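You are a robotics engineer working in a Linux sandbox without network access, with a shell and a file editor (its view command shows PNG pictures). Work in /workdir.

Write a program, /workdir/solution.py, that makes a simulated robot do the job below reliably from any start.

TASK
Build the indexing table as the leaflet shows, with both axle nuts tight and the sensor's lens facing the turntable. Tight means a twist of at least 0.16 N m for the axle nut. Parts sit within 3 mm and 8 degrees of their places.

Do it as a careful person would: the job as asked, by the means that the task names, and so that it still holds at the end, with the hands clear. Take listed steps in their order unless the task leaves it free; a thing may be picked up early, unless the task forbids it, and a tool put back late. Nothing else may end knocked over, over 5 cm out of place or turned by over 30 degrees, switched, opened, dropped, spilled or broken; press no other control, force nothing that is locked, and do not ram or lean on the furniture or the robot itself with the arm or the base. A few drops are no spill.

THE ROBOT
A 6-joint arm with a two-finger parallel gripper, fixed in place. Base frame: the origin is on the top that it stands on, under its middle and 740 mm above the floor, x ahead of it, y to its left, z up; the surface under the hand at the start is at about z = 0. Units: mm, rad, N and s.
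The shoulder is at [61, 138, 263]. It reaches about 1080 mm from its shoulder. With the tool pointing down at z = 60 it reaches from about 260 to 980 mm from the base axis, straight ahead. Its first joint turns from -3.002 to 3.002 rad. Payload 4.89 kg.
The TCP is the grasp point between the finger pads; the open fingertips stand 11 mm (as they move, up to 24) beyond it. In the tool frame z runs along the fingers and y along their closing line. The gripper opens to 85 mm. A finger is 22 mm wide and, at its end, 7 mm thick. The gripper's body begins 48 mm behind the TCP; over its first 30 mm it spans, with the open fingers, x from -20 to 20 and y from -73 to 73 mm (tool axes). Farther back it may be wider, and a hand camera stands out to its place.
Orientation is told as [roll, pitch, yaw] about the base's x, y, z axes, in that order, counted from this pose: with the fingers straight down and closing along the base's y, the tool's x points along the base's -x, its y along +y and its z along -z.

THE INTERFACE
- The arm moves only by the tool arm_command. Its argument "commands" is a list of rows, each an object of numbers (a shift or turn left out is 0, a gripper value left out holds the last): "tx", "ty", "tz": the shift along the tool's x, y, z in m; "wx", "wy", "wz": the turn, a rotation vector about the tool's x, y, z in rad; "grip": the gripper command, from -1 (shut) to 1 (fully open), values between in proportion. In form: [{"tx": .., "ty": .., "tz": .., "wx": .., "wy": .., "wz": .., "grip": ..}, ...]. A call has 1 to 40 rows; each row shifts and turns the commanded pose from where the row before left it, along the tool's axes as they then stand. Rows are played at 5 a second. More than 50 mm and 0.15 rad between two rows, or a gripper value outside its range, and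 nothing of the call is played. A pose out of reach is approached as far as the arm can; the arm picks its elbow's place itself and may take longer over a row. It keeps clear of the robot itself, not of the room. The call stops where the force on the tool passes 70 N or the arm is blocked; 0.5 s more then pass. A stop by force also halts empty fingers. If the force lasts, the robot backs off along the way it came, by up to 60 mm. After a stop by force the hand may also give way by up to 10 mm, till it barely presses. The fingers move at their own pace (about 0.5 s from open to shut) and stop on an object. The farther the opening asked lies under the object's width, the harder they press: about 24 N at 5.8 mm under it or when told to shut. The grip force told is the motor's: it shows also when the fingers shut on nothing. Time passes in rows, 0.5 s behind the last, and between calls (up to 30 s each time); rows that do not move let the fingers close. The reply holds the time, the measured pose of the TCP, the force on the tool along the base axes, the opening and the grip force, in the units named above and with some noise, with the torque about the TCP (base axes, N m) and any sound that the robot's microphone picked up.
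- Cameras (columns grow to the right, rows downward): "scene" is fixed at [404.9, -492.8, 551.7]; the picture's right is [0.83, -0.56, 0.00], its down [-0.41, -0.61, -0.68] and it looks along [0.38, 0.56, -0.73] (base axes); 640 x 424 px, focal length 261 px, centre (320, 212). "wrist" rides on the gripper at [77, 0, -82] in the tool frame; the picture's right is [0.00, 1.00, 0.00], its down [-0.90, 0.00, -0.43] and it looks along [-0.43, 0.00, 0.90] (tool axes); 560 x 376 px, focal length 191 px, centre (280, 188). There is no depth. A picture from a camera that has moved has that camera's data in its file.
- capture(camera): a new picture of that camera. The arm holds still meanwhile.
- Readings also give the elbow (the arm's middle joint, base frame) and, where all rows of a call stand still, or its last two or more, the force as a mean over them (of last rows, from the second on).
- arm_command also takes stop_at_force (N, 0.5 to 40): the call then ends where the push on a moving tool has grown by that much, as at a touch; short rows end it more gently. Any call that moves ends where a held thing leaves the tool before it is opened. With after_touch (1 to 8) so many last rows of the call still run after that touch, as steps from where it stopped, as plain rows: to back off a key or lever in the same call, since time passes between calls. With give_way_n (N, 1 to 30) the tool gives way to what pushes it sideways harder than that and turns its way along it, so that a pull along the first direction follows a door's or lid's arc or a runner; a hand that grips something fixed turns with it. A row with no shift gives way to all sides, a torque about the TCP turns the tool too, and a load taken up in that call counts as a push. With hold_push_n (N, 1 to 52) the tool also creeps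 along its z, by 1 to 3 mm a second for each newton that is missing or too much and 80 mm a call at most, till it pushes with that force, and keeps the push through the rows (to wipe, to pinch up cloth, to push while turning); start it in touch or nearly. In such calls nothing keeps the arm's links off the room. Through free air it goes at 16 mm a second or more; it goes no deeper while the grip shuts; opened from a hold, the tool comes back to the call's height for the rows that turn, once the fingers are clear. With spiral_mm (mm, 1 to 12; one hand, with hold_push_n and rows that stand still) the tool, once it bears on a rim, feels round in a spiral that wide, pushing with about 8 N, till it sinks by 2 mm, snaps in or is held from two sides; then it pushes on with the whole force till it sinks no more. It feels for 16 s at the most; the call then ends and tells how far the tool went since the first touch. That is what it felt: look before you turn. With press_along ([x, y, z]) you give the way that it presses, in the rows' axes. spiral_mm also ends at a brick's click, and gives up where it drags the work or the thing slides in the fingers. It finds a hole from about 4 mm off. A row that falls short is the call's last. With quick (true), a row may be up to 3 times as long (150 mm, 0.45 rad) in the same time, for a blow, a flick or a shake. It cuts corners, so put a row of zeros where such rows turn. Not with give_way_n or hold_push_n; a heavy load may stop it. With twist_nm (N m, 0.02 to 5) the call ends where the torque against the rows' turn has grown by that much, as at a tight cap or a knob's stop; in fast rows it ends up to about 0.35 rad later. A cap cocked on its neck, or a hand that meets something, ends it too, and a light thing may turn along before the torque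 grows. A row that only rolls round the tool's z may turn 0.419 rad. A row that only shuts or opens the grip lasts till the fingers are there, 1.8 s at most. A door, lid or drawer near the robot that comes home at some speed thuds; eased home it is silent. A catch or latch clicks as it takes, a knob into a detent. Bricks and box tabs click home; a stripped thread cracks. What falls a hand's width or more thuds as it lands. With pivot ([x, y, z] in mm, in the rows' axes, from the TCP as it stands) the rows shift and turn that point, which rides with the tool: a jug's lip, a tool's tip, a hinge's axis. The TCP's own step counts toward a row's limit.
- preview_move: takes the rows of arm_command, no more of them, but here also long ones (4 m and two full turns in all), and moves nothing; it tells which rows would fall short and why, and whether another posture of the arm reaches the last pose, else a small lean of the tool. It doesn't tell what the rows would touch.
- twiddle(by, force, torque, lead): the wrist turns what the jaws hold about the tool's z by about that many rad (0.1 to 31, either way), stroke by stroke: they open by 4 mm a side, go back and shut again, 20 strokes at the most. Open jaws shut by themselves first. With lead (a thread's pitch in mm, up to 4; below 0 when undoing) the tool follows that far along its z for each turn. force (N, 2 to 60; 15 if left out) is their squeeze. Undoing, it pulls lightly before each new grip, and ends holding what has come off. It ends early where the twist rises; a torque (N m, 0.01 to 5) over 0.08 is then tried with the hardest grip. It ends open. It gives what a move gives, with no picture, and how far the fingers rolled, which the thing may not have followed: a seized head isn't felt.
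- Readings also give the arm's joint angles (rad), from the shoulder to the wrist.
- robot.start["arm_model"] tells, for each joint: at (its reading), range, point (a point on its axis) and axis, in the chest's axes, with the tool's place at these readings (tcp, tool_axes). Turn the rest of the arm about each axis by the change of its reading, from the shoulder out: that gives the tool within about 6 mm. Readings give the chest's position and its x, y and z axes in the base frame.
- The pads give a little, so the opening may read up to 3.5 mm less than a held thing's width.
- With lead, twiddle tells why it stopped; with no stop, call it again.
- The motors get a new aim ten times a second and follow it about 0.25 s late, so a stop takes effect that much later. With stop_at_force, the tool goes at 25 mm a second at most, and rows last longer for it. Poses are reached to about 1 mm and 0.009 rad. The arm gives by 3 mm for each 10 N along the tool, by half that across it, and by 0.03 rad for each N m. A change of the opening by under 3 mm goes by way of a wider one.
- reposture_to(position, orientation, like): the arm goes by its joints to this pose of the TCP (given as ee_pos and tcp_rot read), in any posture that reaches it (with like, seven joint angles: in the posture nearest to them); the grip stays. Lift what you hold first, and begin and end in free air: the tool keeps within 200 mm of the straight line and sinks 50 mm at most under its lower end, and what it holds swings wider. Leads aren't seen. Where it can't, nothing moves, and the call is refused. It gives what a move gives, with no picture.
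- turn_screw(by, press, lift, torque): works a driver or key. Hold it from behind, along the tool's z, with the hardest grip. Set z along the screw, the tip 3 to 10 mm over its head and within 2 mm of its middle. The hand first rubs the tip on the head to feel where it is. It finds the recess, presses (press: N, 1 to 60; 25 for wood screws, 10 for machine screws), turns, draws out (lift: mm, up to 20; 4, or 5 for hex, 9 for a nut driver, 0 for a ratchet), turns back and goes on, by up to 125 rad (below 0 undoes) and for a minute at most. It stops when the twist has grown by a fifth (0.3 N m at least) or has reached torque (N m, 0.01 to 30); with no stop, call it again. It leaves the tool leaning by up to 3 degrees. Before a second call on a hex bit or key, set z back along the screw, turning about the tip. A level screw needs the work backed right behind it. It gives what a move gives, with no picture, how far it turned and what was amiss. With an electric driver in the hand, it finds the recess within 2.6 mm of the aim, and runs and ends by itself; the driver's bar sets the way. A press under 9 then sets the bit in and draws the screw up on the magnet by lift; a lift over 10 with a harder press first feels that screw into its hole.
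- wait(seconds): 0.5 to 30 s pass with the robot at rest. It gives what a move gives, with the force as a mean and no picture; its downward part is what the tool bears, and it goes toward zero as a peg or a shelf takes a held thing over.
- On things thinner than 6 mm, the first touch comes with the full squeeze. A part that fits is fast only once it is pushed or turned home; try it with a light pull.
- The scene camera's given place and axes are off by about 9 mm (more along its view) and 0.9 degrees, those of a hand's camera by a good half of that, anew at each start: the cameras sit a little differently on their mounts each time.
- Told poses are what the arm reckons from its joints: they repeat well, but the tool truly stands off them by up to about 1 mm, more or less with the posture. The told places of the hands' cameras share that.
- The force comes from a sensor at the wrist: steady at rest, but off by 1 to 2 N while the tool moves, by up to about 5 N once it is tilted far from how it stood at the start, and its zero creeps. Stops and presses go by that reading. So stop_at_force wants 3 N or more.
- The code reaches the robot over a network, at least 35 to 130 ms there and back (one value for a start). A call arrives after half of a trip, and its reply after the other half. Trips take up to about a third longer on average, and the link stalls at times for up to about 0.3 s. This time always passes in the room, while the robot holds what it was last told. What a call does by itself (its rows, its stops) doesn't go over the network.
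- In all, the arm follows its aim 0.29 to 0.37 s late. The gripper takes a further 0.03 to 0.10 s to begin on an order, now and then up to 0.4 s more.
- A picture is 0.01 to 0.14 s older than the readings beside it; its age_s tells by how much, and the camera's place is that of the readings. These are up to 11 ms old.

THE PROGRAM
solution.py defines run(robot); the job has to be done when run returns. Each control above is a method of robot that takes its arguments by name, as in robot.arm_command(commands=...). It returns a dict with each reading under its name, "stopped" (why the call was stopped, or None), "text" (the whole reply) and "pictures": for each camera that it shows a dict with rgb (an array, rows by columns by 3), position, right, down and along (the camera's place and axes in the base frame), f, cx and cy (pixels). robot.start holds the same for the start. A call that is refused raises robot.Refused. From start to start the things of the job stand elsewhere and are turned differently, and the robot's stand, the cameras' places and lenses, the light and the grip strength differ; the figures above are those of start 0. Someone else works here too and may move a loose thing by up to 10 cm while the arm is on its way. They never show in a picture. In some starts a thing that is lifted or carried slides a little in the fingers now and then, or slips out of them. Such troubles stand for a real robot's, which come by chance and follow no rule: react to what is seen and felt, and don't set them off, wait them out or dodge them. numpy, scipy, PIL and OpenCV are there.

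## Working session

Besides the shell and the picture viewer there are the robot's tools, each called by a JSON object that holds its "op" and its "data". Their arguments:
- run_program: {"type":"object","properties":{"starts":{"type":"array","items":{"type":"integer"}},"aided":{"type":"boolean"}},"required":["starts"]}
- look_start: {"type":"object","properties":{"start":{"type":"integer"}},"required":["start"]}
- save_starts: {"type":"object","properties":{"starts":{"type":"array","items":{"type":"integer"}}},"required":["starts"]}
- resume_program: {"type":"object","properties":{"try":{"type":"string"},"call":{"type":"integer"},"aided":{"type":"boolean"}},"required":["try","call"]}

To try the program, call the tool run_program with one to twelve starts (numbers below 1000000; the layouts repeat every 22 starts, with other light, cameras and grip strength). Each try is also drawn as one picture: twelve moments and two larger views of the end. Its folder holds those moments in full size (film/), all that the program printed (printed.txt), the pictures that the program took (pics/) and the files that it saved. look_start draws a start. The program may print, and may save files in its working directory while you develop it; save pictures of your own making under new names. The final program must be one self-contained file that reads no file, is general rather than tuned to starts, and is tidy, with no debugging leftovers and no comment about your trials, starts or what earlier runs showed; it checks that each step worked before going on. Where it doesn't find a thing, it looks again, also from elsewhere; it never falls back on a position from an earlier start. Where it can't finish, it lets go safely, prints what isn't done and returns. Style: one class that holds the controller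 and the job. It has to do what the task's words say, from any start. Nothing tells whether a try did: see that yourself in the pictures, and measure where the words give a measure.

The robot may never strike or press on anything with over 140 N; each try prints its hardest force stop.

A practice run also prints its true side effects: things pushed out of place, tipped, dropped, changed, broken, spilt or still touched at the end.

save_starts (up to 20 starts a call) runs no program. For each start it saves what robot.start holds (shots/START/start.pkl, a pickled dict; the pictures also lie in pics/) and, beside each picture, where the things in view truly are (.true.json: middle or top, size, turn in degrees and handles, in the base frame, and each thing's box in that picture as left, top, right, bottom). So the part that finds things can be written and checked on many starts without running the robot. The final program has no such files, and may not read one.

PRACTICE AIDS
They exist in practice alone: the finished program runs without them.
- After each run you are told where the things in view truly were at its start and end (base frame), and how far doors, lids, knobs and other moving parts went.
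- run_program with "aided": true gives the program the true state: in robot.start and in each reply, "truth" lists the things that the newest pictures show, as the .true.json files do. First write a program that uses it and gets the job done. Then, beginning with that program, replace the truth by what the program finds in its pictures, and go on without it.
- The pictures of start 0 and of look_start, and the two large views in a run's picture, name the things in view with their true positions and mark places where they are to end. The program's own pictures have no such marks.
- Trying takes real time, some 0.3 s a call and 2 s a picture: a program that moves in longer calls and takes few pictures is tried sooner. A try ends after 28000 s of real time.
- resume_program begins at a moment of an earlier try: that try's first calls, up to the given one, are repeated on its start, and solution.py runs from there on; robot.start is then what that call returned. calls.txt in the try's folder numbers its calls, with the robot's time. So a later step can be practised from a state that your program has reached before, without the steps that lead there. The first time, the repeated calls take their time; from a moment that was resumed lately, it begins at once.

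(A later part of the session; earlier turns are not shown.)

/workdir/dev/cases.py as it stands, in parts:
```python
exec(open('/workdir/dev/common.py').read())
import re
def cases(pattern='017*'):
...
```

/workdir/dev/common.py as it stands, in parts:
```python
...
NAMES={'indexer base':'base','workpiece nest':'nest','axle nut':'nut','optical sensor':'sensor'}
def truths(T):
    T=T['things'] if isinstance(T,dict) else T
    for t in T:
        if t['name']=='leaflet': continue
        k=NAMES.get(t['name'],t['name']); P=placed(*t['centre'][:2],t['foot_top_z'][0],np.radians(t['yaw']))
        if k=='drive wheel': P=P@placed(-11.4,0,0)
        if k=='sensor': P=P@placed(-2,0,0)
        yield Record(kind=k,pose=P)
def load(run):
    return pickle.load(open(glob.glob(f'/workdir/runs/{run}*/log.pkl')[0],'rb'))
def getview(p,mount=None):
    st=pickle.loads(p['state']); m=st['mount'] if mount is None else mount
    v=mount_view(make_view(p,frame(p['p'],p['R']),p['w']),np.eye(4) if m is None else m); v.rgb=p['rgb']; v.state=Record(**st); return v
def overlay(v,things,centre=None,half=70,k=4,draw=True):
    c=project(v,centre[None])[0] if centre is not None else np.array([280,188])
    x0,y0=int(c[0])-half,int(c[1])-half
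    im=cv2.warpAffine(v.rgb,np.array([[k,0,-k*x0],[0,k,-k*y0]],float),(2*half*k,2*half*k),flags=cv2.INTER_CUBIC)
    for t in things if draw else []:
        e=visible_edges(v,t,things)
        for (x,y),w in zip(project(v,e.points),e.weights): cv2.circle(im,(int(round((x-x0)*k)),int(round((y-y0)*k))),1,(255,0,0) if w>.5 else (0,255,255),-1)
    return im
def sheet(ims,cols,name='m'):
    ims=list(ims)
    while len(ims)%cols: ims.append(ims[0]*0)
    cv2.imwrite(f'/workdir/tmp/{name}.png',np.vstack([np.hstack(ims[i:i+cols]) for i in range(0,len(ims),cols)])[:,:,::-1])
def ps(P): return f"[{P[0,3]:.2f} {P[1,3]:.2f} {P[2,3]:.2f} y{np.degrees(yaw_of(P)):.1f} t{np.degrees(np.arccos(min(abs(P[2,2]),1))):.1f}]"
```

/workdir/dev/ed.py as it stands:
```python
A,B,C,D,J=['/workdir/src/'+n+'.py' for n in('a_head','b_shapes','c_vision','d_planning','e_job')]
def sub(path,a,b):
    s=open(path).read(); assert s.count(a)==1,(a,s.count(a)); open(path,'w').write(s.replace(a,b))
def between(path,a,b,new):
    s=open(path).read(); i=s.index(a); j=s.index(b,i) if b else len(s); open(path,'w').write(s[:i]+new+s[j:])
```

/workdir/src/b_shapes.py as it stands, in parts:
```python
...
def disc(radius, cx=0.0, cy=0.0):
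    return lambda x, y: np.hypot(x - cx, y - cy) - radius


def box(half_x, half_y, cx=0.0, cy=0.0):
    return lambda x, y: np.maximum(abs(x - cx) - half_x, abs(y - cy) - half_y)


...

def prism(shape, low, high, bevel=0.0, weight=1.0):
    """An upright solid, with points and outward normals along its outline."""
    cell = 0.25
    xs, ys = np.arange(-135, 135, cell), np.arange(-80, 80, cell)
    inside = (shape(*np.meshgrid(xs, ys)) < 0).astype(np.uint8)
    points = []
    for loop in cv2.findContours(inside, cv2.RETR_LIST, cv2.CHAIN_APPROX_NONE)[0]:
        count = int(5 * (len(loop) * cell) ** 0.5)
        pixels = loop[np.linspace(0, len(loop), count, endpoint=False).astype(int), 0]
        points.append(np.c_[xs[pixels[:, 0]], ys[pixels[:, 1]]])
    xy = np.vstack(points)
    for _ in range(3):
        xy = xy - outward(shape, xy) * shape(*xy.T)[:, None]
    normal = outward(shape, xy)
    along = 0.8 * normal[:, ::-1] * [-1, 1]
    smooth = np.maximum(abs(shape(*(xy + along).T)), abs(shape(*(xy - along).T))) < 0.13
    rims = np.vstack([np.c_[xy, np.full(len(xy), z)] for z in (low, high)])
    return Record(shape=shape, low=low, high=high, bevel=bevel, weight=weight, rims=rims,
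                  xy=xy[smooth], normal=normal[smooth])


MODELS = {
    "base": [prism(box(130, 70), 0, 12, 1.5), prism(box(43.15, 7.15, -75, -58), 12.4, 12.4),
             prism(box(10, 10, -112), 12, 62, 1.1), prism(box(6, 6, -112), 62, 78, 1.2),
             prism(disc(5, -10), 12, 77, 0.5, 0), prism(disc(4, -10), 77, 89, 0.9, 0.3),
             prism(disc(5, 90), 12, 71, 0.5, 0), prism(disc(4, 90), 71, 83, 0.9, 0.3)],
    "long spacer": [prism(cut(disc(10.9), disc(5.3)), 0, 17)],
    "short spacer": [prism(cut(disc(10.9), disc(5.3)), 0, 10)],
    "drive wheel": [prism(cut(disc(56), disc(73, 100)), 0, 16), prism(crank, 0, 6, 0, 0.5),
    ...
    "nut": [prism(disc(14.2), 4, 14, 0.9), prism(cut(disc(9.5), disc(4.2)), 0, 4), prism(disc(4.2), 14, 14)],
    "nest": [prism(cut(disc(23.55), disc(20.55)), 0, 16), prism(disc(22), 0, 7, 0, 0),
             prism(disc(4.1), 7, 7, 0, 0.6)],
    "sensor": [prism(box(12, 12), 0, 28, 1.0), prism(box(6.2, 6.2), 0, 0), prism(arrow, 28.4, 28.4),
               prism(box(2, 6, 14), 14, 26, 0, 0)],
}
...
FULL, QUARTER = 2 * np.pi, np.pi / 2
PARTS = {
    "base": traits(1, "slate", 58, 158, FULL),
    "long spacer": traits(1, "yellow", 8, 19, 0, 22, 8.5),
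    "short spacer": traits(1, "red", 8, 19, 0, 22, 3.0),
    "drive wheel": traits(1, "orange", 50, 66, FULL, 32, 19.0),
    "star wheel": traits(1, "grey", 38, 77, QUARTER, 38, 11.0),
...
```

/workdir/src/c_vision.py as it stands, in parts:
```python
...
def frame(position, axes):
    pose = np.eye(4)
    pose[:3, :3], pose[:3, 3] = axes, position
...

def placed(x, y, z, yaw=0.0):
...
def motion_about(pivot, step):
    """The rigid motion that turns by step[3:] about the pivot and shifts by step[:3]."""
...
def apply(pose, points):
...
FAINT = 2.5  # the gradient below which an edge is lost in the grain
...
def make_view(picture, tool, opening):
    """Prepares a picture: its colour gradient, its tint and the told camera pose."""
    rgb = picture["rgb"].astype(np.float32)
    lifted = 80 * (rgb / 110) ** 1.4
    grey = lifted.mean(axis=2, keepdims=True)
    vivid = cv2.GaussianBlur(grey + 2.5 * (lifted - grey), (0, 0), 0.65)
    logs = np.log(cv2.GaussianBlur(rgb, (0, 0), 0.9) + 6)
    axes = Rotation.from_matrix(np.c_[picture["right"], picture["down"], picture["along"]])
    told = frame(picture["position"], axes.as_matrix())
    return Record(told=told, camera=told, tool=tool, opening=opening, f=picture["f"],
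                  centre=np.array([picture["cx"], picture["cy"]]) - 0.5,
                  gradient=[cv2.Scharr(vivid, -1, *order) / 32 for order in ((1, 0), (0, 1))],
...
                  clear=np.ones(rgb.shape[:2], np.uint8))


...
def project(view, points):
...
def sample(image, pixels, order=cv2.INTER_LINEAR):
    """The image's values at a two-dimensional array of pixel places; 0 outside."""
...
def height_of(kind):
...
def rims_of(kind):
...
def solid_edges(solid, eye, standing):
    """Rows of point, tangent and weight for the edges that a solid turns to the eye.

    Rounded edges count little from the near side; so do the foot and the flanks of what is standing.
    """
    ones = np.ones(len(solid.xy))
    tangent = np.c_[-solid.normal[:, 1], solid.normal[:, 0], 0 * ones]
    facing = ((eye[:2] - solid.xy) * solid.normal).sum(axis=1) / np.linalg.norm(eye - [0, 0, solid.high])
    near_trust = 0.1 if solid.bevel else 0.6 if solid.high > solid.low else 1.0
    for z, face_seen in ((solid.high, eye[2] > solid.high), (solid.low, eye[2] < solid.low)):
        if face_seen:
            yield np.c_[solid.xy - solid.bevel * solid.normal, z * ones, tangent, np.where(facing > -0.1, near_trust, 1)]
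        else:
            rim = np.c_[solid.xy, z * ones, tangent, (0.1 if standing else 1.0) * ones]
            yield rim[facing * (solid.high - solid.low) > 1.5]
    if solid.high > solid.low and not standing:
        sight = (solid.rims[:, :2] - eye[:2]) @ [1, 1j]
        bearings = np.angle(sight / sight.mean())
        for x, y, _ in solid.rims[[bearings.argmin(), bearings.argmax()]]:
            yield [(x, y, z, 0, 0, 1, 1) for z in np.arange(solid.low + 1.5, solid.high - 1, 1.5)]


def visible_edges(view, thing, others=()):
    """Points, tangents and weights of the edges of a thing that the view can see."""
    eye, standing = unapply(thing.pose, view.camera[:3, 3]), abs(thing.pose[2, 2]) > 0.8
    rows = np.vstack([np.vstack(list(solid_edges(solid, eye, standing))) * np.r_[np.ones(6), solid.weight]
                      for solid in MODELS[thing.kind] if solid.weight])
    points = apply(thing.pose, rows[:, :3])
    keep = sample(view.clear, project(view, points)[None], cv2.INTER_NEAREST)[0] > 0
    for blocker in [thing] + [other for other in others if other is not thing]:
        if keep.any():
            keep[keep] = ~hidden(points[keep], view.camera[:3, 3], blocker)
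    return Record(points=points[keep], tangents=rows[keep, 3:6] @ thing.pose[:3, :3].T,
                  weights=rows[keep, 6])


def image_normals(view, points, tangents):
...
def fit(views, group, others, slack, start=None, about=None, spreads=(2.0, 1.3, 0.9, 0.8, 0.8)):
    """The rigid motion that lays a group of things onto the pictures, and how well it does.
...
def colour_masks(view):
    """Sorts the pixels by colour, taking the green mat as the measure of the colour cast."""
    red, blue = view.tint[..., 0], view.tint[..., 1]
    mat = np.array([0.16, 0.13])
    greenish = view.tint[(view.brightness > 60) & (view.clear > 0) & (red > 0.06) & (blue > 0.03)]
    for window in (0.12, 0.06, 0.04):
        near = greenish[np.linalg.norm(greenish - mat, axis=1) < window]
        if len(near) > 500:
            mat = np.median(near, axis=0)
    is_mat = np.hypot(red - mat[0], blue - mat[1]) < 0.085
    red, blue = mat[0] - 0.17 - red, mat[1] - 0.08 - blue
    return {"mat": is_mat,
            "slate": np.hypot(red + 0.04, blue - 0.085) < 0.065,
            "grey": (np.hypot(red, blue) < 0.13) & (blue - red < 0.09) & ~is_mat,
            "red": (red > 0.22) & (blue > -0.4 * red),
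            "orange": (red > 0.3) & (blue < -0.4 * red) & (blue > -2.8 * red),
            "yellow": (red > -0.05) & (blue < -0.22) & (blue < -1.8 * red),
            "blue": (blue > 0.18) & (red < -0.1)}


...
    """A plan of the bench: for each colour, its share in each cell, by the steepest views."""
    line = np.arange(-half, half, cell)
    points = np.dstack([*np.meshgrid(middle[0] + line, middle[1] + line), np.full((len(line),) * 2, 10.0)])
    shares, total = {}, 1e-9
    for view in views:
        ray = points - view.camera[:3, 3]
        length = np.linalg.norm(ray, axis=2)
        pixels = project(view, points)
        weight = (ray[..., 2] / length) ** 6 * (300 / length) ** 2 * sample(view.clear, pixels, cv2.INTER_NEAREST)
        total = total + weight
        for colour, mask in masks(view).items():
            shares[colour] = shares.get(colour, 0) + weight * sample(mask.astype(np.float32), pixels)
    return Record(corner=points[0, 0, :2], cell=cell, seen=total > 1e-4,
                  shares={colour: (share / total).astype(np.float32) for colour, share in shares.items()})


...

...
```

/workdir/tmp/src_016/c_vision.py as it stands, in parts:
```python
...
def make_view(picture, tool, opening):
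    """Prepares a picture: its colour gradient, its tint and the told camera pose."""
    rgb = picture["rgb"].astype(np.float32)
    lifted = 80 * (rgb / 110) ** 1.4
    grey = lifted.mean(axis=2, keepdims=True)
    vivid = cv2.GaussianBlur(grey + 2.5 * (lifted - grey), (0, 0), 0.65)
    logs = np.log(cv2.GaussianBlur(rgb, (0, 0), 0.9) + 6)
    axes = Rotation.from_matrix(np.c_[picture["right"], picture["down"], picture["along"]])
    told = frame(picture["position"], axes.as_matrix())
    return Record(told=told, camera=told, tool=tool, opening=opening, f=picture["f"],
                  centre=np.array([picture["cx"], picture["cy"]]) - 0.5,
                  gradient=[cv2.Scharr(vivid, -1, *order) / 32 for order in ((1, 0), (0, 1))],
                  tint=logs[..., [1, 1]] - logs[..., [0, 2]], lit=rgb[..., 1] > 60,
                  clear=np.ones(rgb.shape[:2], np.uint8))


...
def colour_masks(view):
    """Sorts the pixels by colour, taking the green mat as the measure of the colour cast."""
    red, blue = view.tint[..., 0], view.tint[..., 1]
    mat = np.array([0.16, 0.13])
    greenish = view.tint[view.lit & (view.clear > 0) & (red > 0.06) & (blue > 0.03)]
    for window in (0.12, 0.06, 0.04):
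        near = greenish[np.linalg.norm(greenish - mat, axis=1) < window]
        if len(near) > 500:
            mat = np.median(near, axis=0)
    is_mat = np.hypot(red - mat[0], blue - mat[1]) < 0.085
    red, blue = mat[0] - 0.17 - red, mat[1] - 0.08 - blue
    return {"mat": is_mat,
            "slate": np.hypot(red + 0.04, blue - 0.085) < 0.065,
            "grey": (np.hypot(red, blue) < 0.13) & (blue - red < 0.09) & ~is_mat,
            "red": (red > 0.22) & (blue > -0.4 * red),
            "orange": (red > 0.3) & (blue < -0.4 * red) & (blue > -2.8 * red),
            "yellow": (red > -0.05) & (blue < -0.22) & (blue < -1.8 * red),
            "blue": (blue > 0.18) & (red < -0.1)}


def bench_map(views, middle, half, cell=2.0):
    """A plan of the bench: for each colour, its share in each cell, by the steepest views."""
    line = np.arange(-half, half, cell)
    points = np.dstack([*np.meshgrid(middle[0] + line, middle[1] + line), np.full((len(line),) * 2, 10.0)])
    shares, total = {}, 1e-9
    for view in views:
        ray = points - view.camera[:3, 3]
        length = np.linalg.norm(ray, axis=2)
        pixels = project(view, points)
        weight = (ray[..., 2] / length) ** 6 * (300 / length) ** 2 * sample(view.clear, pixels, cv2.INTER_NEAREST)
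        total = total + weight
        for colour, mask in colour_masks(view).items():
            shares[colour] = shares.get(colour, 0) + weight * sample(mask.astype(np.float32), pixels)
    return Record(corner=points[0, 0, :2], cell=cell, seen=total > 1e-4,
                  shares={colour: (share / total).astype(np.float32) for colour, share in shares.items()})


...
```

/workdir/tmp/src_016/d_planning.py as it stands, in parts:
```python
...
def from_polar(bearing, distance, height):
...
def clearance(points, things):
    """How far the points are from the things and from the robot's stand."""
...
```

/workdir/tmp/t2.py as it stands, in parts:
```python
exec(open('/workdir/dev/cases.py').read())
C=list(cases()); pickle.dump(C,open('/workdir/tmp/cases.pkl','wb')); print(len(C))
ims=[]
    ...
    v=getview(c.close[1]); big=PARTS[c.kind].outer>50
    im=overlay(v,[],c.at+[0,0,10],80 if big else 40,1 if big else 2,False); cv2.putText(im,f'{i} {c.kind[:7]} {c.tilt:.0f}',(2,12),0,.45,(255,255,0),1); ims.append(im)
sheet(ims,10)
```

View /workdir/tmp/m.png

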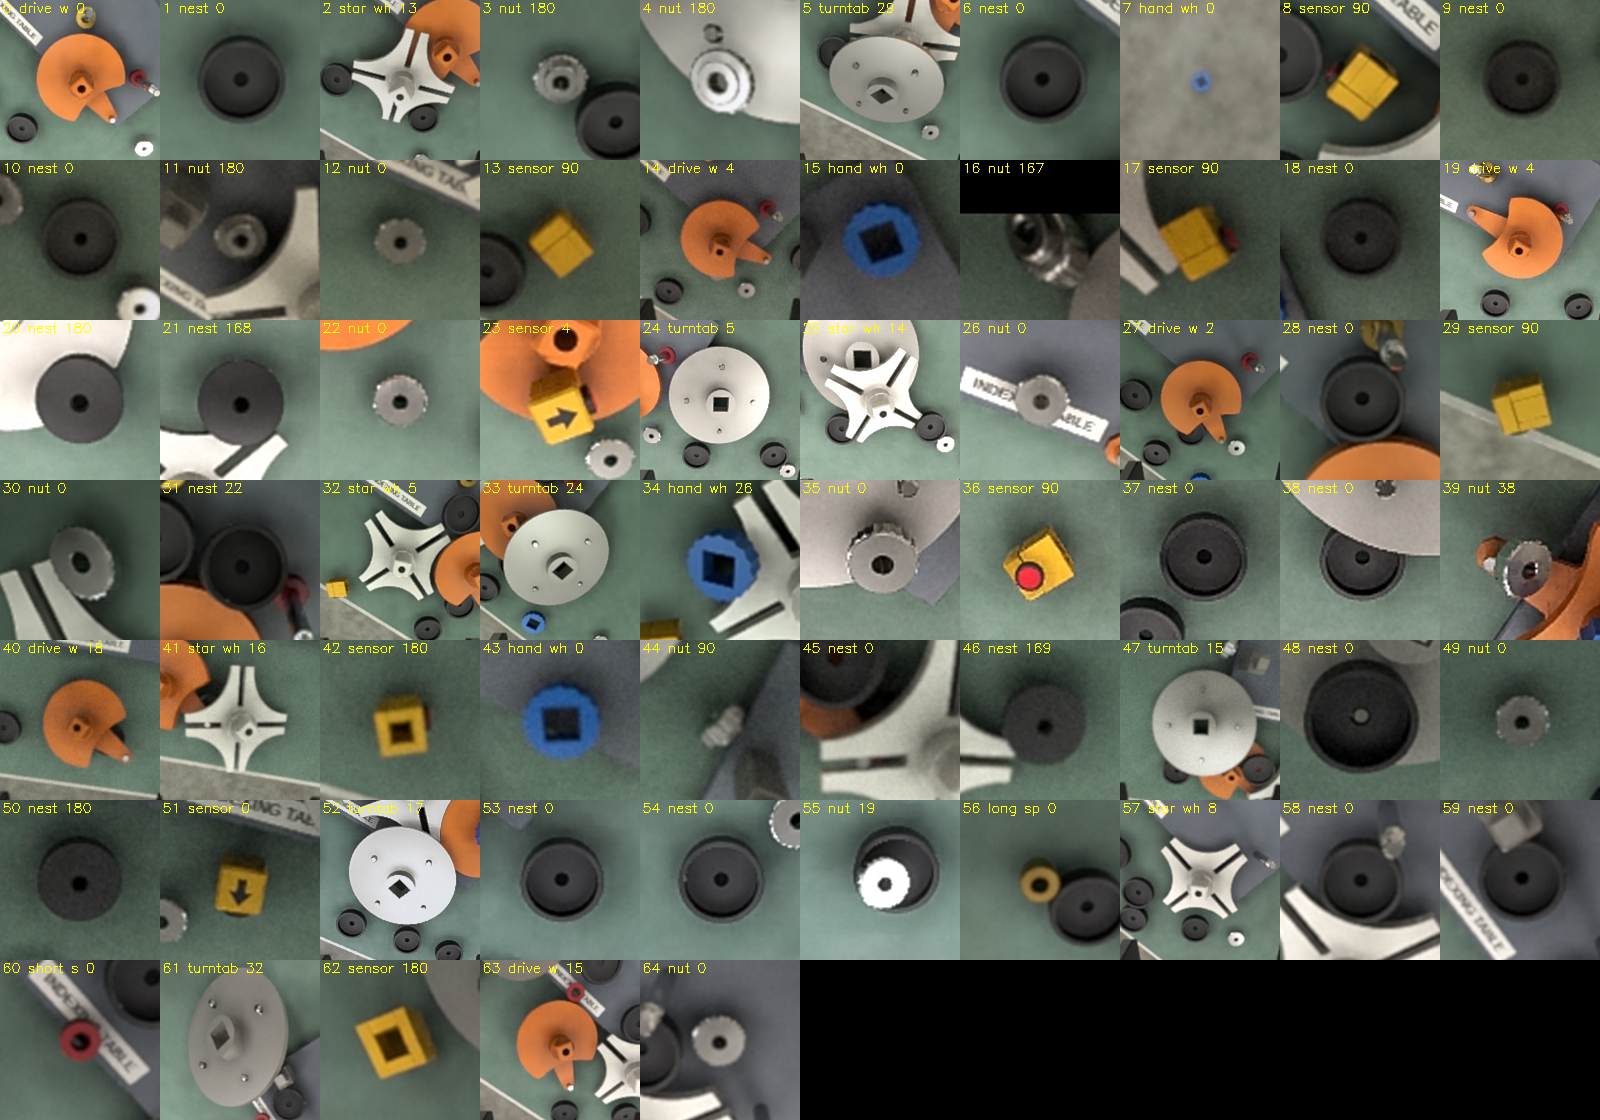

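```bash
cd /workdir && python - <<'E'
exec(open('dev/ed.py').read())
s=open(C).read()
if 'def evidence' not in s:
    sub(C,'''tint=logs[..., [1, 1]] - logs[..., [0, 2]], lit=rgb[..., 1] > 60,''','''tint=logs[..., [1, 1]] - logs[..., [0, 2]], brightness=rgb[..., 1],''')
    sub(C,'''view.tint[view.lit & (view.clear > 0)''','''view.tint[(view.brightness > 60) & (view.clear > 0)''')
    sub(C,'''def bench_map(views, middle, half, cell=2.0):''','''def bench_map(views, middle, half, cell=2.0, masks=colour_masks):''')
    sub(C,'''in colour_masks(view).items():''','''in masks(view).items():''')
    open(C,'a').write('''

def evidence(view, kind, known):
    """For each pixel: 1 if it looks like a missing part, 0 if that cannot be told, -1 if it does not."""
    masks, colour = colour_masks(view), PARTS[kind].colour
    alike = masks[colour]
    if colour == "grey":
        shade = view.brightness / np.median(view.brightness[masks["mat"]])
        alike = (alike | masks["slate"]) & (shade < 0.62) if kind == "nest" else alike & (shade > 0.7)
    explained = np.zeros_like(view.clear)
    for thing in known:
        if PARTS[thing.kind].colour == colour and (thing.kind == "nest") == (kind == "nest") or (
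                thing.kind == "base" and colour == "grey"):
            for solid in MODELS[thing.kind][thing.kind == "base":]:
                pixels = project(view, apply(thing.pose, solid.rims)).round().astype(np.int32)
                cv2.fillConvexPoly(explained, cv2.convexHull(pixels), 1)
    explained = cv2.dilate(explained, np.ones((5, 5)))
    return (np.where(alike, 1.0 - explained, -1.0) * view.clear).astype(np.float32)
''')
E
cat > tmp/t3.py <<'E'
exec(open('/workdir/dev/common.py').read())
C=pickle.load(open('/workdir/tmp/cases.pkl','rb'))
ims=[]
for i,c in enumerate(C):
    v=getview(c.close[1]); big=PARTS[c.kind].outer>50
    e=evidence(v,c.kind,v.state.built+v.state.loose); v.rgb=np.dstack([(e*127+127).astype('uint8')]*3)
    im=overlay(v,[],c.at+[0,0,10],120 if big else 60,1,False); im=cv2.resize(im,(120,120),interpolation=cv2.INTER_AREA); cv2.putText(im,f'{i} {c.kind[:7]}',(2,12),0,.4,(255,0,0),1); ims.append(im)
sheet(ims,10)
E
python tmp/t3.py; grep -h 'EXP\|Traceback' runs/017*/printed.txt | grep -v CASE | sort | uniq -c
```

```text
      1 EXP built 0
      5 EXP built 2
      2 EXP built 5
      2 EXP built 6
      3 EXP fail a pose is out of reach
      1 EXP fail something is in the way of the fingers at the hand wheel
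      4 EXP fail the arm did not get to its goal
      1 EXP fail the hand wheel is not between the fingers
      2 EXP fail the nut is no longer where it was
      1 EXP fail the sensor is not between the fingers
      1 EXP fail the turntable has slipped out of the fingers
```

View /workdir/tmp/m.png

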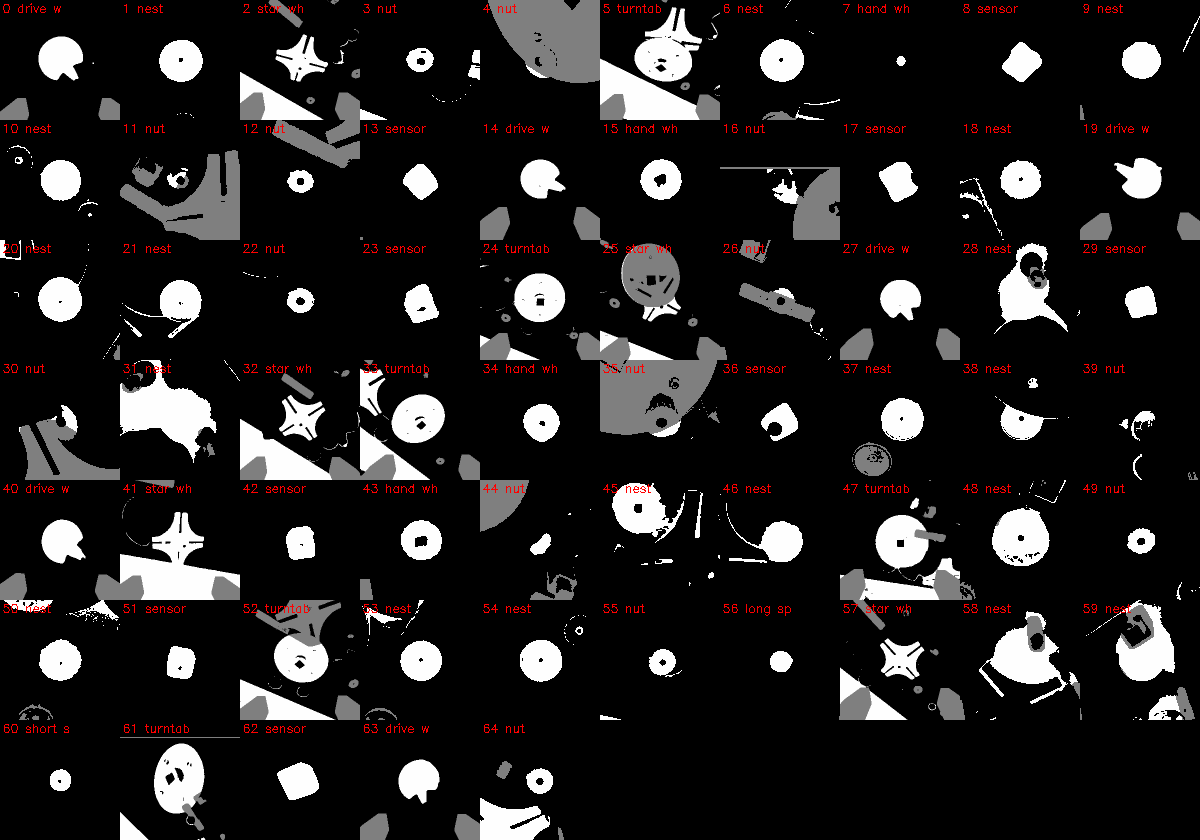

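```bash
cd /workdir && python - <<'E'
exec(open('dev/ed.py').read())
sub(B,'''prism(disc(22), 0, 7, 0, 0),
             prism(disc(4.1), 7, 7, 0, 0.6)]''','''prism(disc(22), -0.3, 7, 0, 0),
             prism(disc(4.1), 7, 7, 0, 0.6), prism(disc(4.1), -0.3, -0.3, 0, 0.6)]''')
sub(B,'''    rims = np.vstack([np.c_[xy, np.full(len(xy), z)] for z in (low, high)])
    return Record(shape=shape, low=low, high=high, bevel=bevel, weight=weight, rims=rims,
                  xy=xy[smooth], normal=normal[smooth])''','''    return Record(shape=shape, low=low, high=high, bevel=bevel, weight=weight,
                  rims=np.vstack([at_height(xy, low), at_height(xy, high)]),
                  xy=xy[smooth], normal=normal[smooth], tangent=at_height(along[smooth] / 0.8, 0))''')
sub(B,'''def prism(''','''def at_height(xy, z):
    return np.c_[xy, np.full(len(xy), z)]


def prism(''')
between(C,'''    ones = np.ones(len(solid.xy))''','''    if solid.high > solid.low and not standing''','''    facing = ((eye[:2] - solid.xy) * solid.normal).sum(axis=1) / np.linalg.norm(eye - [0, 0, solid.high])
    near_trust = 0.1 if solid.bevel else 0.6 if solid.high > solid.low else 1.0
    for z, face_seen in ((solid.high, eye[2] > solid.high), (solid.low, eye[2] < solid.low)):
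        if face_seen:
            rim, trust = solid.xy - solid.bevel * solid.normal, np.where(facing > -0.1, near_trust, 1.0)
        else:
            rim, trust = solid.xy, (facing * (solid.high - solid.low) > 1.5) * (0.1 if standing else 1.0)
        yield np.c_[at_height(rim, z), solid.tangent, solid.weight * trust][trust > 0]
''')
sub(C,'''[(x, y, z, 0, 0, 1, 1) for z''','''[(x, y, z, 0, 0, 1, solid.weight) for z''')
sub(C,'''np.vstack([np.vstack(list(solid_edges(solid, eye, standing))) * np.r_[np.ones(6), solid.weight]
                      for solid in MODELS[thing.kind] if solid.weight])''','''np.vstack([edge for solid in MODELS[thing.kind] if solid.weight for edge in solid_edges(solid, eye, standing)])''')
between(C,'def evidence',None,'''def mat_outline(plan):
    """The border of the mat."""
    mat = cv2.morphologyEx((plan.shares["mat"] > 0.5).astype(np.uint8), cv2.MORPH_OPEN, np.ones((7, 7)))
    return max(cv2.findContours(mat, cv2.RETR_EXTERNAL, cv2.CHAIN_APPROX_SIMPLE)[0], key=cv2.contourArea)


# -------------------------------------------------- parts that have fallen

def evidence(view, kind, known, border):
    """For each pixel: 1 if it looks like a missing part, 0 if that cannot be told, -1 if it does not."""
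    masks, colour = colour_masks(view), PARTS[kind].colour
    alike = masks[colour]
    if colour == "grey":
        shade = view.brightness / np.median(view.brightness[masks["mat"]])
        alike = (alike | masks["slate"]) & (shade < 0.55) if kind == "nest" else alike & (shade > 0.6)
    unexplained = cv2.fillPoly(np.zeros_like(view.clear), [project(view, border).astype(np.int32)], 1)
    for thing in known:
        if PARTS[thing.kind].colour in (colour, "slate") and (thing.kind == "nest") == (kind == "nest"):
            for solid in MODELS[thing.kind][thing.kind == "base":]:
                pixels = project(view, apply(thing.pose, solid.rims)).round().astype(np.int32)
                cv2.fillConvexPoly(unexplained, cv2.convexHull(pixels), 0)
    return (np.where(alike, cv2.erode(unexplained, np.ones((5, 5))), -1.0) * view.clear).astype(np.float32)


def edge_field(view):
    """Each pixel's edge as a vector at twice its normal's angle, so that blurring keeps lines and drops grain."""
    gx, gy = view.gradient
    field = np.dstack([(gx * gx - gy * gy).sum(axis=2), 2 * (gx * gy).sum(axis=2)])
    return field * view.clear[..., None] / (np.linalg.norm(field, axis=2, keepdims=True) + 3 * FAINT ** 2)


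def tumble(views, clues, kind, spot):
    """Lets poses of every attitude climb towards a part's colour and edges; gives the best ones."""
    def scores(turns, places, maps):
        axes = turns.as_matrix().transpose(0, 2, 1)
        points, tangents, total = rows[:, :3] @ axes + places[:, None], rows[:, 3:] @ axes, 0
        for view, field in zip(views, maps):
            pixels, normals = image_normals(view, points, tangents)
            (colour, cos, sin), (x, y) = sample(field, pixels).T, normals.T
            total += (0.5 * colour + cos * (x * x - y * y) + sin * 2 * x * y).mean(axis=0)
        return total + 0.1 * np.minimum(points[..., 2].min(axis=1) + 3, 0)

    chance, middle = np.random.default_rng(0), height_of(kind) / 2
    rows = np.vstack([np.c_[at_height(solid.xy, z - middle), solid.tangent]
                      for solid in MODELS[kind] if solid.weight for z in {solid.low, solid.high}])
    rows = chance.permutation(rows)[:80]
    turns = Rotation.from_euler("zyz", chance.uniform(-np.pi, np.pi, (800, 3)))
    places = spot + chance.uniform((-30, -30, 5), (30, 30, 70), (800, 3))
    fields = [np.dstack([cv2.dilate(clue, np.ones((3, 3))), edge_field(view)]) for view, clue in zip(views, clues)]
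    for blur in np.geomspace(PARTS[kind].outer / 7, 1, 4):
        maps = [cv2.GaussianBlur(field, (0, 0), blur) * np.float32([1, blur ** 0.5, blur ** 0.5]) for field in fields]
        best = scores(turns, places, maps)
        for _ in range(40):
            steps = chance.normal(0, 2 * blur, (len(best), 6)) * chance.random((len(best), 1))
            trial = Rotation.from_rotvec(steps[:, 3:] / PARTS[kind].inner) * turns, places + steps[:, :3]
            score = scores(*trial, maps)
            better = score > best
            turns = Rotation.from_quat(np.where(better[:, None], trial[0].as_quat(), turns.as_quat()))
            places[better], best[better] = trial[1][better], score[better]
        keep = np.argsort(-best)[:len(best) // 3]
        turns, places = turns[keep], places[keep]
    return [frame(place, axes) @ placed(0, 0, -middle) for place, axes in zip(places, turns.as_matrix())]


def turned_over(kind, pose, turn=(np.pi, 0, 0)):
    """A part's pose after a turn about its own middle."""
    return pose @ motion_about(np.array([0, 0, height_of(kind) / 2]), np.r_[0, 0, 0, turn])


def locate_fallen(views, clues, kind, spot, known):
    """Finds a part that lies in any attitude near a spot."""
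    def best_fit(poses):
        return max((fit(views, [Record(kind=kind, pose=pose)], known, (5, 5, 5, 0.2, 0.2, 0.2)) for pose in poses),
                   key=lambda f: f.seen * (f.quality - 0.45))

    pose = best_fit(tumble(views, clues, kind, spot)).pose
    pose = best_fit(turned_over(kind, pose, turn) for turn in Rotation.create_group("O").as_rotvec()).pose
    return best_fit(pose @ placed(0, 0, 0, turn) for turn in np.arange(0, PARTS[kind].period + 0.01, 5 / PARTS[kind].outer))
''')
E
cat > dev/strayeval.py <<'E'
exec(open('/workdir/dev/common.py').read())
from multiprocessing import Pool
cv2.setNumThreads(1)
C=pickle.load(open('/workdir/tmp/cases.pkl','rb'))
def one(i):
    c=C[i]; t0=time.time(); V=[getview(p) for p in c.close]; O=[getview(p) for p in c.over]; st=V[0].state; known=st.built+st.loose
    plan=bench_map(O,from_polar(st.bearing,520,0),600); border=at_height(plan.corner+plan.cell*mat_outline(plan)[:,0],10)
    spot=np.mean([v.tool[:3,3] for v in V],0)*[1,1,0]
    r=locate_fallen(V,[evidence(v,c.kind,known,border) for v in V],c.kind,spot,known)
    tilt=np.degrees(np.arccos(np.clip(r.pose[2,2],-1,1))); P=apply(r.pose,rims_of(c.kind)); big=PARTS[c.kind].outer>50
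    T=[t for p in c.close for t in (p['truth']['things'] if isinstance(p['truth'],dict) else p['truth']) if NAMES.get(t['name'],t['name'])==c.kind]
    T=min(T,key=lambda t:np.hypot(*(t['centre'][:2]-c.at[:2]))) if T else dict(centre=c.at,tilt=c.tilt)
    mid=apply(r.pose,np.array([11.4*(c.kind=='drive wheel')+2*(c.kind=='sensor'),0,height_of(c.kind)/2])); d=np.linalg.norm(mid-T['centre']); dt=abs(tilt-T['tilt'])
    if c.kind in('long spacer','short spacer','hand wheel'): dt=min(dt,abs(180-tilt-T['tilt']))
    ok=d<3.5 and dt<7
    im=overlay(V[1],[Record(kind=c.kind,pose=r.pose)],c.at+[0,0,10],80 if big else 40,1 if big else 2); cv2.putText(im,f'{i} {r.quality:.2f} {tilt:.0f}/{T["tilt"]:.0f}',(2,12),0,.45,(255,255,0) if ok else (255,0,255),1)
    return f"{i} {c.kind} q{r.quality:.2f} n{r.seen:.0f} d{d:.1f} tilt {tilt:.0f}/{T['tilt']} {time.time()-t0:.0f}s",ok,im,r.quality,dt
with Pool(2) as p: R=p.map(one,[int(a) for a in sys.argv[1:]] or [i for i in range(len(C)) if i not in(7,)],1)
print('\n'.join(r[0] for r in R if not r[1])); print('ok',sum(r[1] for r in R),'of',len(R),'q',np.sort([r[3] for r in R if r[1]])[:10],'dt',np.sort([r[4] for r in R if r[1]])[-10:])
sheet([r[2] for r in R if not r[1]] or [R[0][2]],8)
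E
time OMP_NUM_THREADS=1 python dev/strayeval.py
```

```text
3 nut q0.79 n188 d3.0 tilt 4/180 3s
4 nut q0.24 n214 d45.2 tilt 61/180 3s
8 sensor q0.59 n370 d3.8 tilt 105/90 4s
13 sensor q0.59 n366 d2.8 tilt 81/90 4s
16 nut q0.42 n364 d270.5 tilt 74/167 3s
17 sensor q0.74 n416 d5.4 tilt 86/90 4s
30 nut q0.57 n275 d213.3 tilt 79/0 3s
31 nest q0.76 n395 d52.7 tilt 0/22 4s
35 nut q0.50 n26 d56.3 tilt 63/0 3s
36 sensor q0.53 n421 d0.7 tilt 82/90 4s
42 sensor q0.78 n189 d4.2 tilt 179/180 4s
44 nut q0.39 n333 d3.3 tilt 75/90 4s
45 nest q0.65 n404 d55.2 tilt 11/0 4s
62 sensor q0.15 n202 d27.4 tilt 30/180 4s
64 nut q0.36 n360 d75.4 tilt 122/0 4s
ok 49 of 64 q [0.65 0.67 0.72 0.73 0.74 0.75 0.76 0.77 0.77 0.77] dt [1.14 1.38 1.54 1.62 1.71 2.69 3.16 3.66 4.01 5.04]
real	2m30.630s
user	4m45.266s
sys	0m1.533s
```

View /workdir/tmp/m.png

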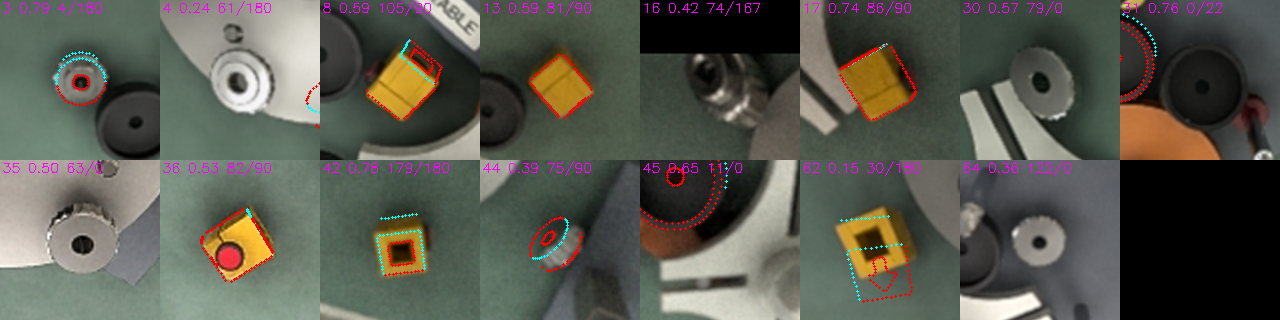

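```bash
cd /workdir && python - <<'E'
exec(open('dev/ed.py').read())
s=open(C).read(); i=s.index('\n\n# -------------------------------------------------- parts that have fallen')
open(C,'w').write(s[:i]); F='/workdir/src/d_stray.py'; open(F,'w').write(s[i:].replace('# -------------------------------------------------- parts that have fallen','# ----------------------------------------------------- parts that have fallen'))
open('dev/ed.py','a').write("F='/workdir/src/d_stray.py'\n")
sub(B,'''[prism(box(12, 12), 0, 28, 1.0), prism(box(6.2, 6.2), 0, 0), prism(arrow, 28.4, 28.4),
               prism(box(2, 6, 14), 14, 26, 0, 0)]''','''[prism(box(12, 12), 18, 28, 1.0), prism(box(12, 12), 0, 18), prism(arrow, 28.4, 28.4),
               prism(box(6.2, 6.2), 0, 0), prism(box(2, 6, 14), 14, 26, 0, 0)]''')
between(F,'def tumble','def turned_over','''def tumble(views, clues, kind, spot):
    """Lets poses of every attitude climb towards a part's colour and edges; gives the best ones."""
    def scores(axes, places, maps):
        points, tangents = rows[:, :3] @ axes.transpose(0, 2, 1) + places[:, None], rows[:, 3:] @ axes.transpose(0, 2, 1)
        total = 0.1 * np.minimum(points[..., 2].min(axis=1) + 3, 0) - (np.hypot(*(places - spot).T[:2]) > 45)
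        for view, field in zip(views, maps):
            pixels, normals = image_normals(view, points, tangents)
            (colour, cos, sin), (x, y) = sample(field, pixels).T, normals.T
            total += (colour + cos * (x * x - y * y) + sin * 2 * x * y).mean(axis=0)
        return total

    chance, middle, count = np.random.default_rng(0), height_of(kind) / 2, 1200
    rows = np.vstack([np.c_[at_height(solid.xy, z - middle), solid.tangent]
                      for solid in MODELS[kind] if solid.weight for z in {solid.low, solid.high}])
    rows = chance.permutation(rows)[:100]
    angles = np.c_[chance.uniform(0, FULL, count), chance.integers(3, size=count) * QUARTER, chance.uniform(0, FULL, count)]
    axes = Rotation.from_euler("zyz", angles).as_matrix()
    places = spot + chance.uniform((-30, -30, 5), (30, 30, 70), (count, 3))
    fields = [np.dstack([cv2.dilate(clue, np.ones((3, 3))), edge_field(view)]) for view, clue in zip(views, clues)]
    for blur in np.geomspace(PARTS[kind].outer / 7, 1, 4):
        maps = [cv2.GaussianBlur(field, (0, 0), blur) * np.float32([0.5, blur ** 0.5, blur ** 0.5]) for field in fields]
        best = scores(axes, places, maps)
        for _ in range(50):
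            steps = chance.normal(0, 2 * blur, (len(best), 6)) * chance.random((len(best), 6)) ** 2
            new_axes = Rotation.from_rotvec(steps[:, 3:] / PARTS[kind].outer).as_matrix() @ axes
            new_places = places + steps[:, :3] * [1, 1, 2]
            score = scores(new_axes, new_places, maps)
            better = score > best
            axes[better], places[better], best[better] = new_axes[better], new_places[better], score[better]
        keep = np.argsort(-best)[:len(best) // 3]
        axes, places = axes[keep], places[keep]
    return [frame(*pose) @ placed(0, 0, -middle) for pose in zip(places, axes)]


''')
between(F,'def locate_fallen',None,'''def locate_fallen(views, clues, kind, spot, known):
    """Finds a part that rests in any attitude near a spot of the table."""
    def merit(found):
        rims = apply(found.pose, rims_of(kind))
        air = min(clearance(rims, known).min(), rims[:, 2].min() - spot[2])
        return found.seen ** 0.5 * (found.quality - 0.3 - 0.04 * max(-1 - air, 0) - 0.01 * np.clip(air, 2, 10))

    def best_fit(poses):
        return max((fit(views, [Record(kind=kind, pose=pose)], known, (5, 5, 5, 0.2, 0.2, 0.2),
                        spreads=(2, 2, 1.3, 1.3, 0.9, 0.8, 0.8)) for pose in poses), key=merit)

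    pose = best_fit(tumble(views, clues, kind, spot)).pose
    pose = best_fit(turned_over(kind, pose, turn) for turn in Rotation.create_group("O").as_rotvec()).pose
    return best_fit(pose @ placed(0, 0, 0, turn) for turn in np.arange(0, PARTS[kind].period + 0.01, 5 / PARTS[kind].outer))
''')
sub('dev/strayeval.py','spot=np.mean([v.tool[:3,3] for v in V],0)*[1,1,0]','spot=np.r_[c.at[:2]+np.random.default_rng(i).normal(0,9,2),st.built[0].pose[2,3]]')
E
time OMP_NUM_THREADS=1 python dev/strayeval.py
```

```text
3 nut q0.80 n189 d3.2 tilt 5/180 7s
8 sensor q0.45 n522 d8.9 tilt 84/90 9s
13 sensor q0.50 n513 d2.3 tilt 81/90 9s
16 nut q0.27 n190 d4.3 tilt 121/167 6s
17 sensor q0.49 n508 d5.7 tilt 105/90 9s
30 nut q0.43 n348 d33.0 tilt 56/0 7s
44 nut q0.40 n324 d3.2 tilt 75/90 6s
45 nest q0.65 n404 d55.2 tilt 11/0 7s
64 nut q0.33 n365 d45.2 tilt 103/0 7s
ok 55 of 64 q [0.6  0.6  0.65 0.67 0.68 0.69 0.71 0.72 0.73 0.73] dt [1.6  1.6  1.76 1.95 2.81 2.96 3.72 4.22 4.35 5.08]
real	4m57.791s
user	8m58.844s
sys	0m13.449s
```

View /workdir/tmp/m.png

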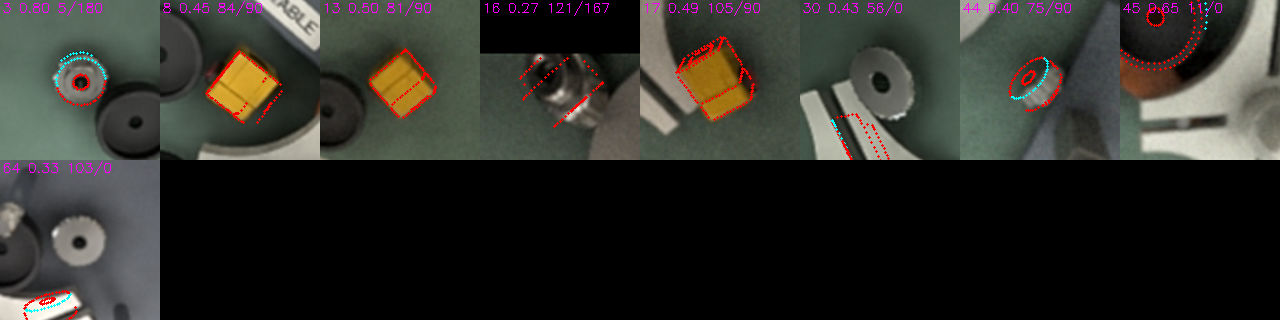

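```bash
cd /workdir && cat > tmp/t4.py <<'E'
exec(open('/workdir/dev/common.py').read())
C=pickle.load(open('/workdir/tmp/cases.pkl','rb')); ims=[]
for i in (8,13,17,3,44,64):
    c=C[i]; V=[getview(p) for p in c.close]; st=V[0].state; known=st.built+st.loose
    T=[t for p in c.close for t in (p['truth']['things'] if isinstance(p['truth'],dict) else p['truth']) if NAMES.get(t['name'],t['name'])==c.kind]
    T=min(T,key=lambda t:np.hypot(*(t['centre'][:2]-c.at[:2])))
    R=[]
    for a in np.arange(0,FULL,.2) if T['tilt']==90 else [0]:
        for b in np.arange(4)*QUARTER if c.kind=='sensor' else [0]:
            P=frame(T['centre'],Rotation.from_euler('ZYZ',[a,np.radians(T['tilt']),b]).as_matrix())@placed(-2*(c.kind=='sensor'),0,-height_of(c.kind)/2)
            R.append(fit(V,[Record(kind=c.kind,pose=P)],known,(5,5,5,.2,.2,.2)))
    R.sort(key=lambda r:-r.quality); print(i,T['centre'],st.built[0].pose[2,3],[(round(r.quality,2),int(r.seen)) for r in R[:5]],ps(R[0].pose))
    ims+=[overlay(v,[Record(kind=c.kind,pose=R[0].pose)],np.array(T['centre']),26,5) for v in V[:2]]
sheet(ims,6)
E
python tmp/t4.py
```

```text
8 [443.0, -28.0, 12.0] -0.41359125969059846 [(np.float64(0.48), 518), (np.float64(0.47), 547), (np.float64(0.45), 500), (np.float64(0.45), 511), (np.float64(0.44), 520)] [445.20 -14.08 11.11 y-179.4 t87.0]
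13 [283.0, 632.0, 12.0] -1.5871220409431324 [(np.float64(0.43), 493), (np.float64(0.41), 561), (np.float64(0.4), 532), (np.float64(0.4), 530), (np.float64(0.4), 529)] [290.07 645.83 13.79 y154.1 t85.2]
17 [284.0, -91.0, 12.0] -1.032793722873255 [(np.float64(0.62), 494), (np.float64(0.62), 493), (np.float64(0.62), 412), (np.float64(0.61), 450), (np.float64(0.6), 441)] [292.20 -101.63 9.31 y48.4 t86.4]
3 [406.0, -106.0, 7.0] -0.41359125969059846 [(np.float64(0.64), 284)] [406.13 -106.47 12.88 y180.0 t0.7]
44 [180.0, 349.0, 14.0] -0.8558882481946791 [(np.float64(0.32), 357), (np.float64(0.3), 356), (np.float64(0.26), 360), (np.float64(0.24), 352), (np.float64(0.24), 357)] [182.68 355.33 12.90 y-67.7 t88.9]
64 [513.0, 101.0, 19.0] -1.4111018698972777 [(np.float64(0.86), 189)] [512.61 99.70 10.85 y0.0 t2.6]
```

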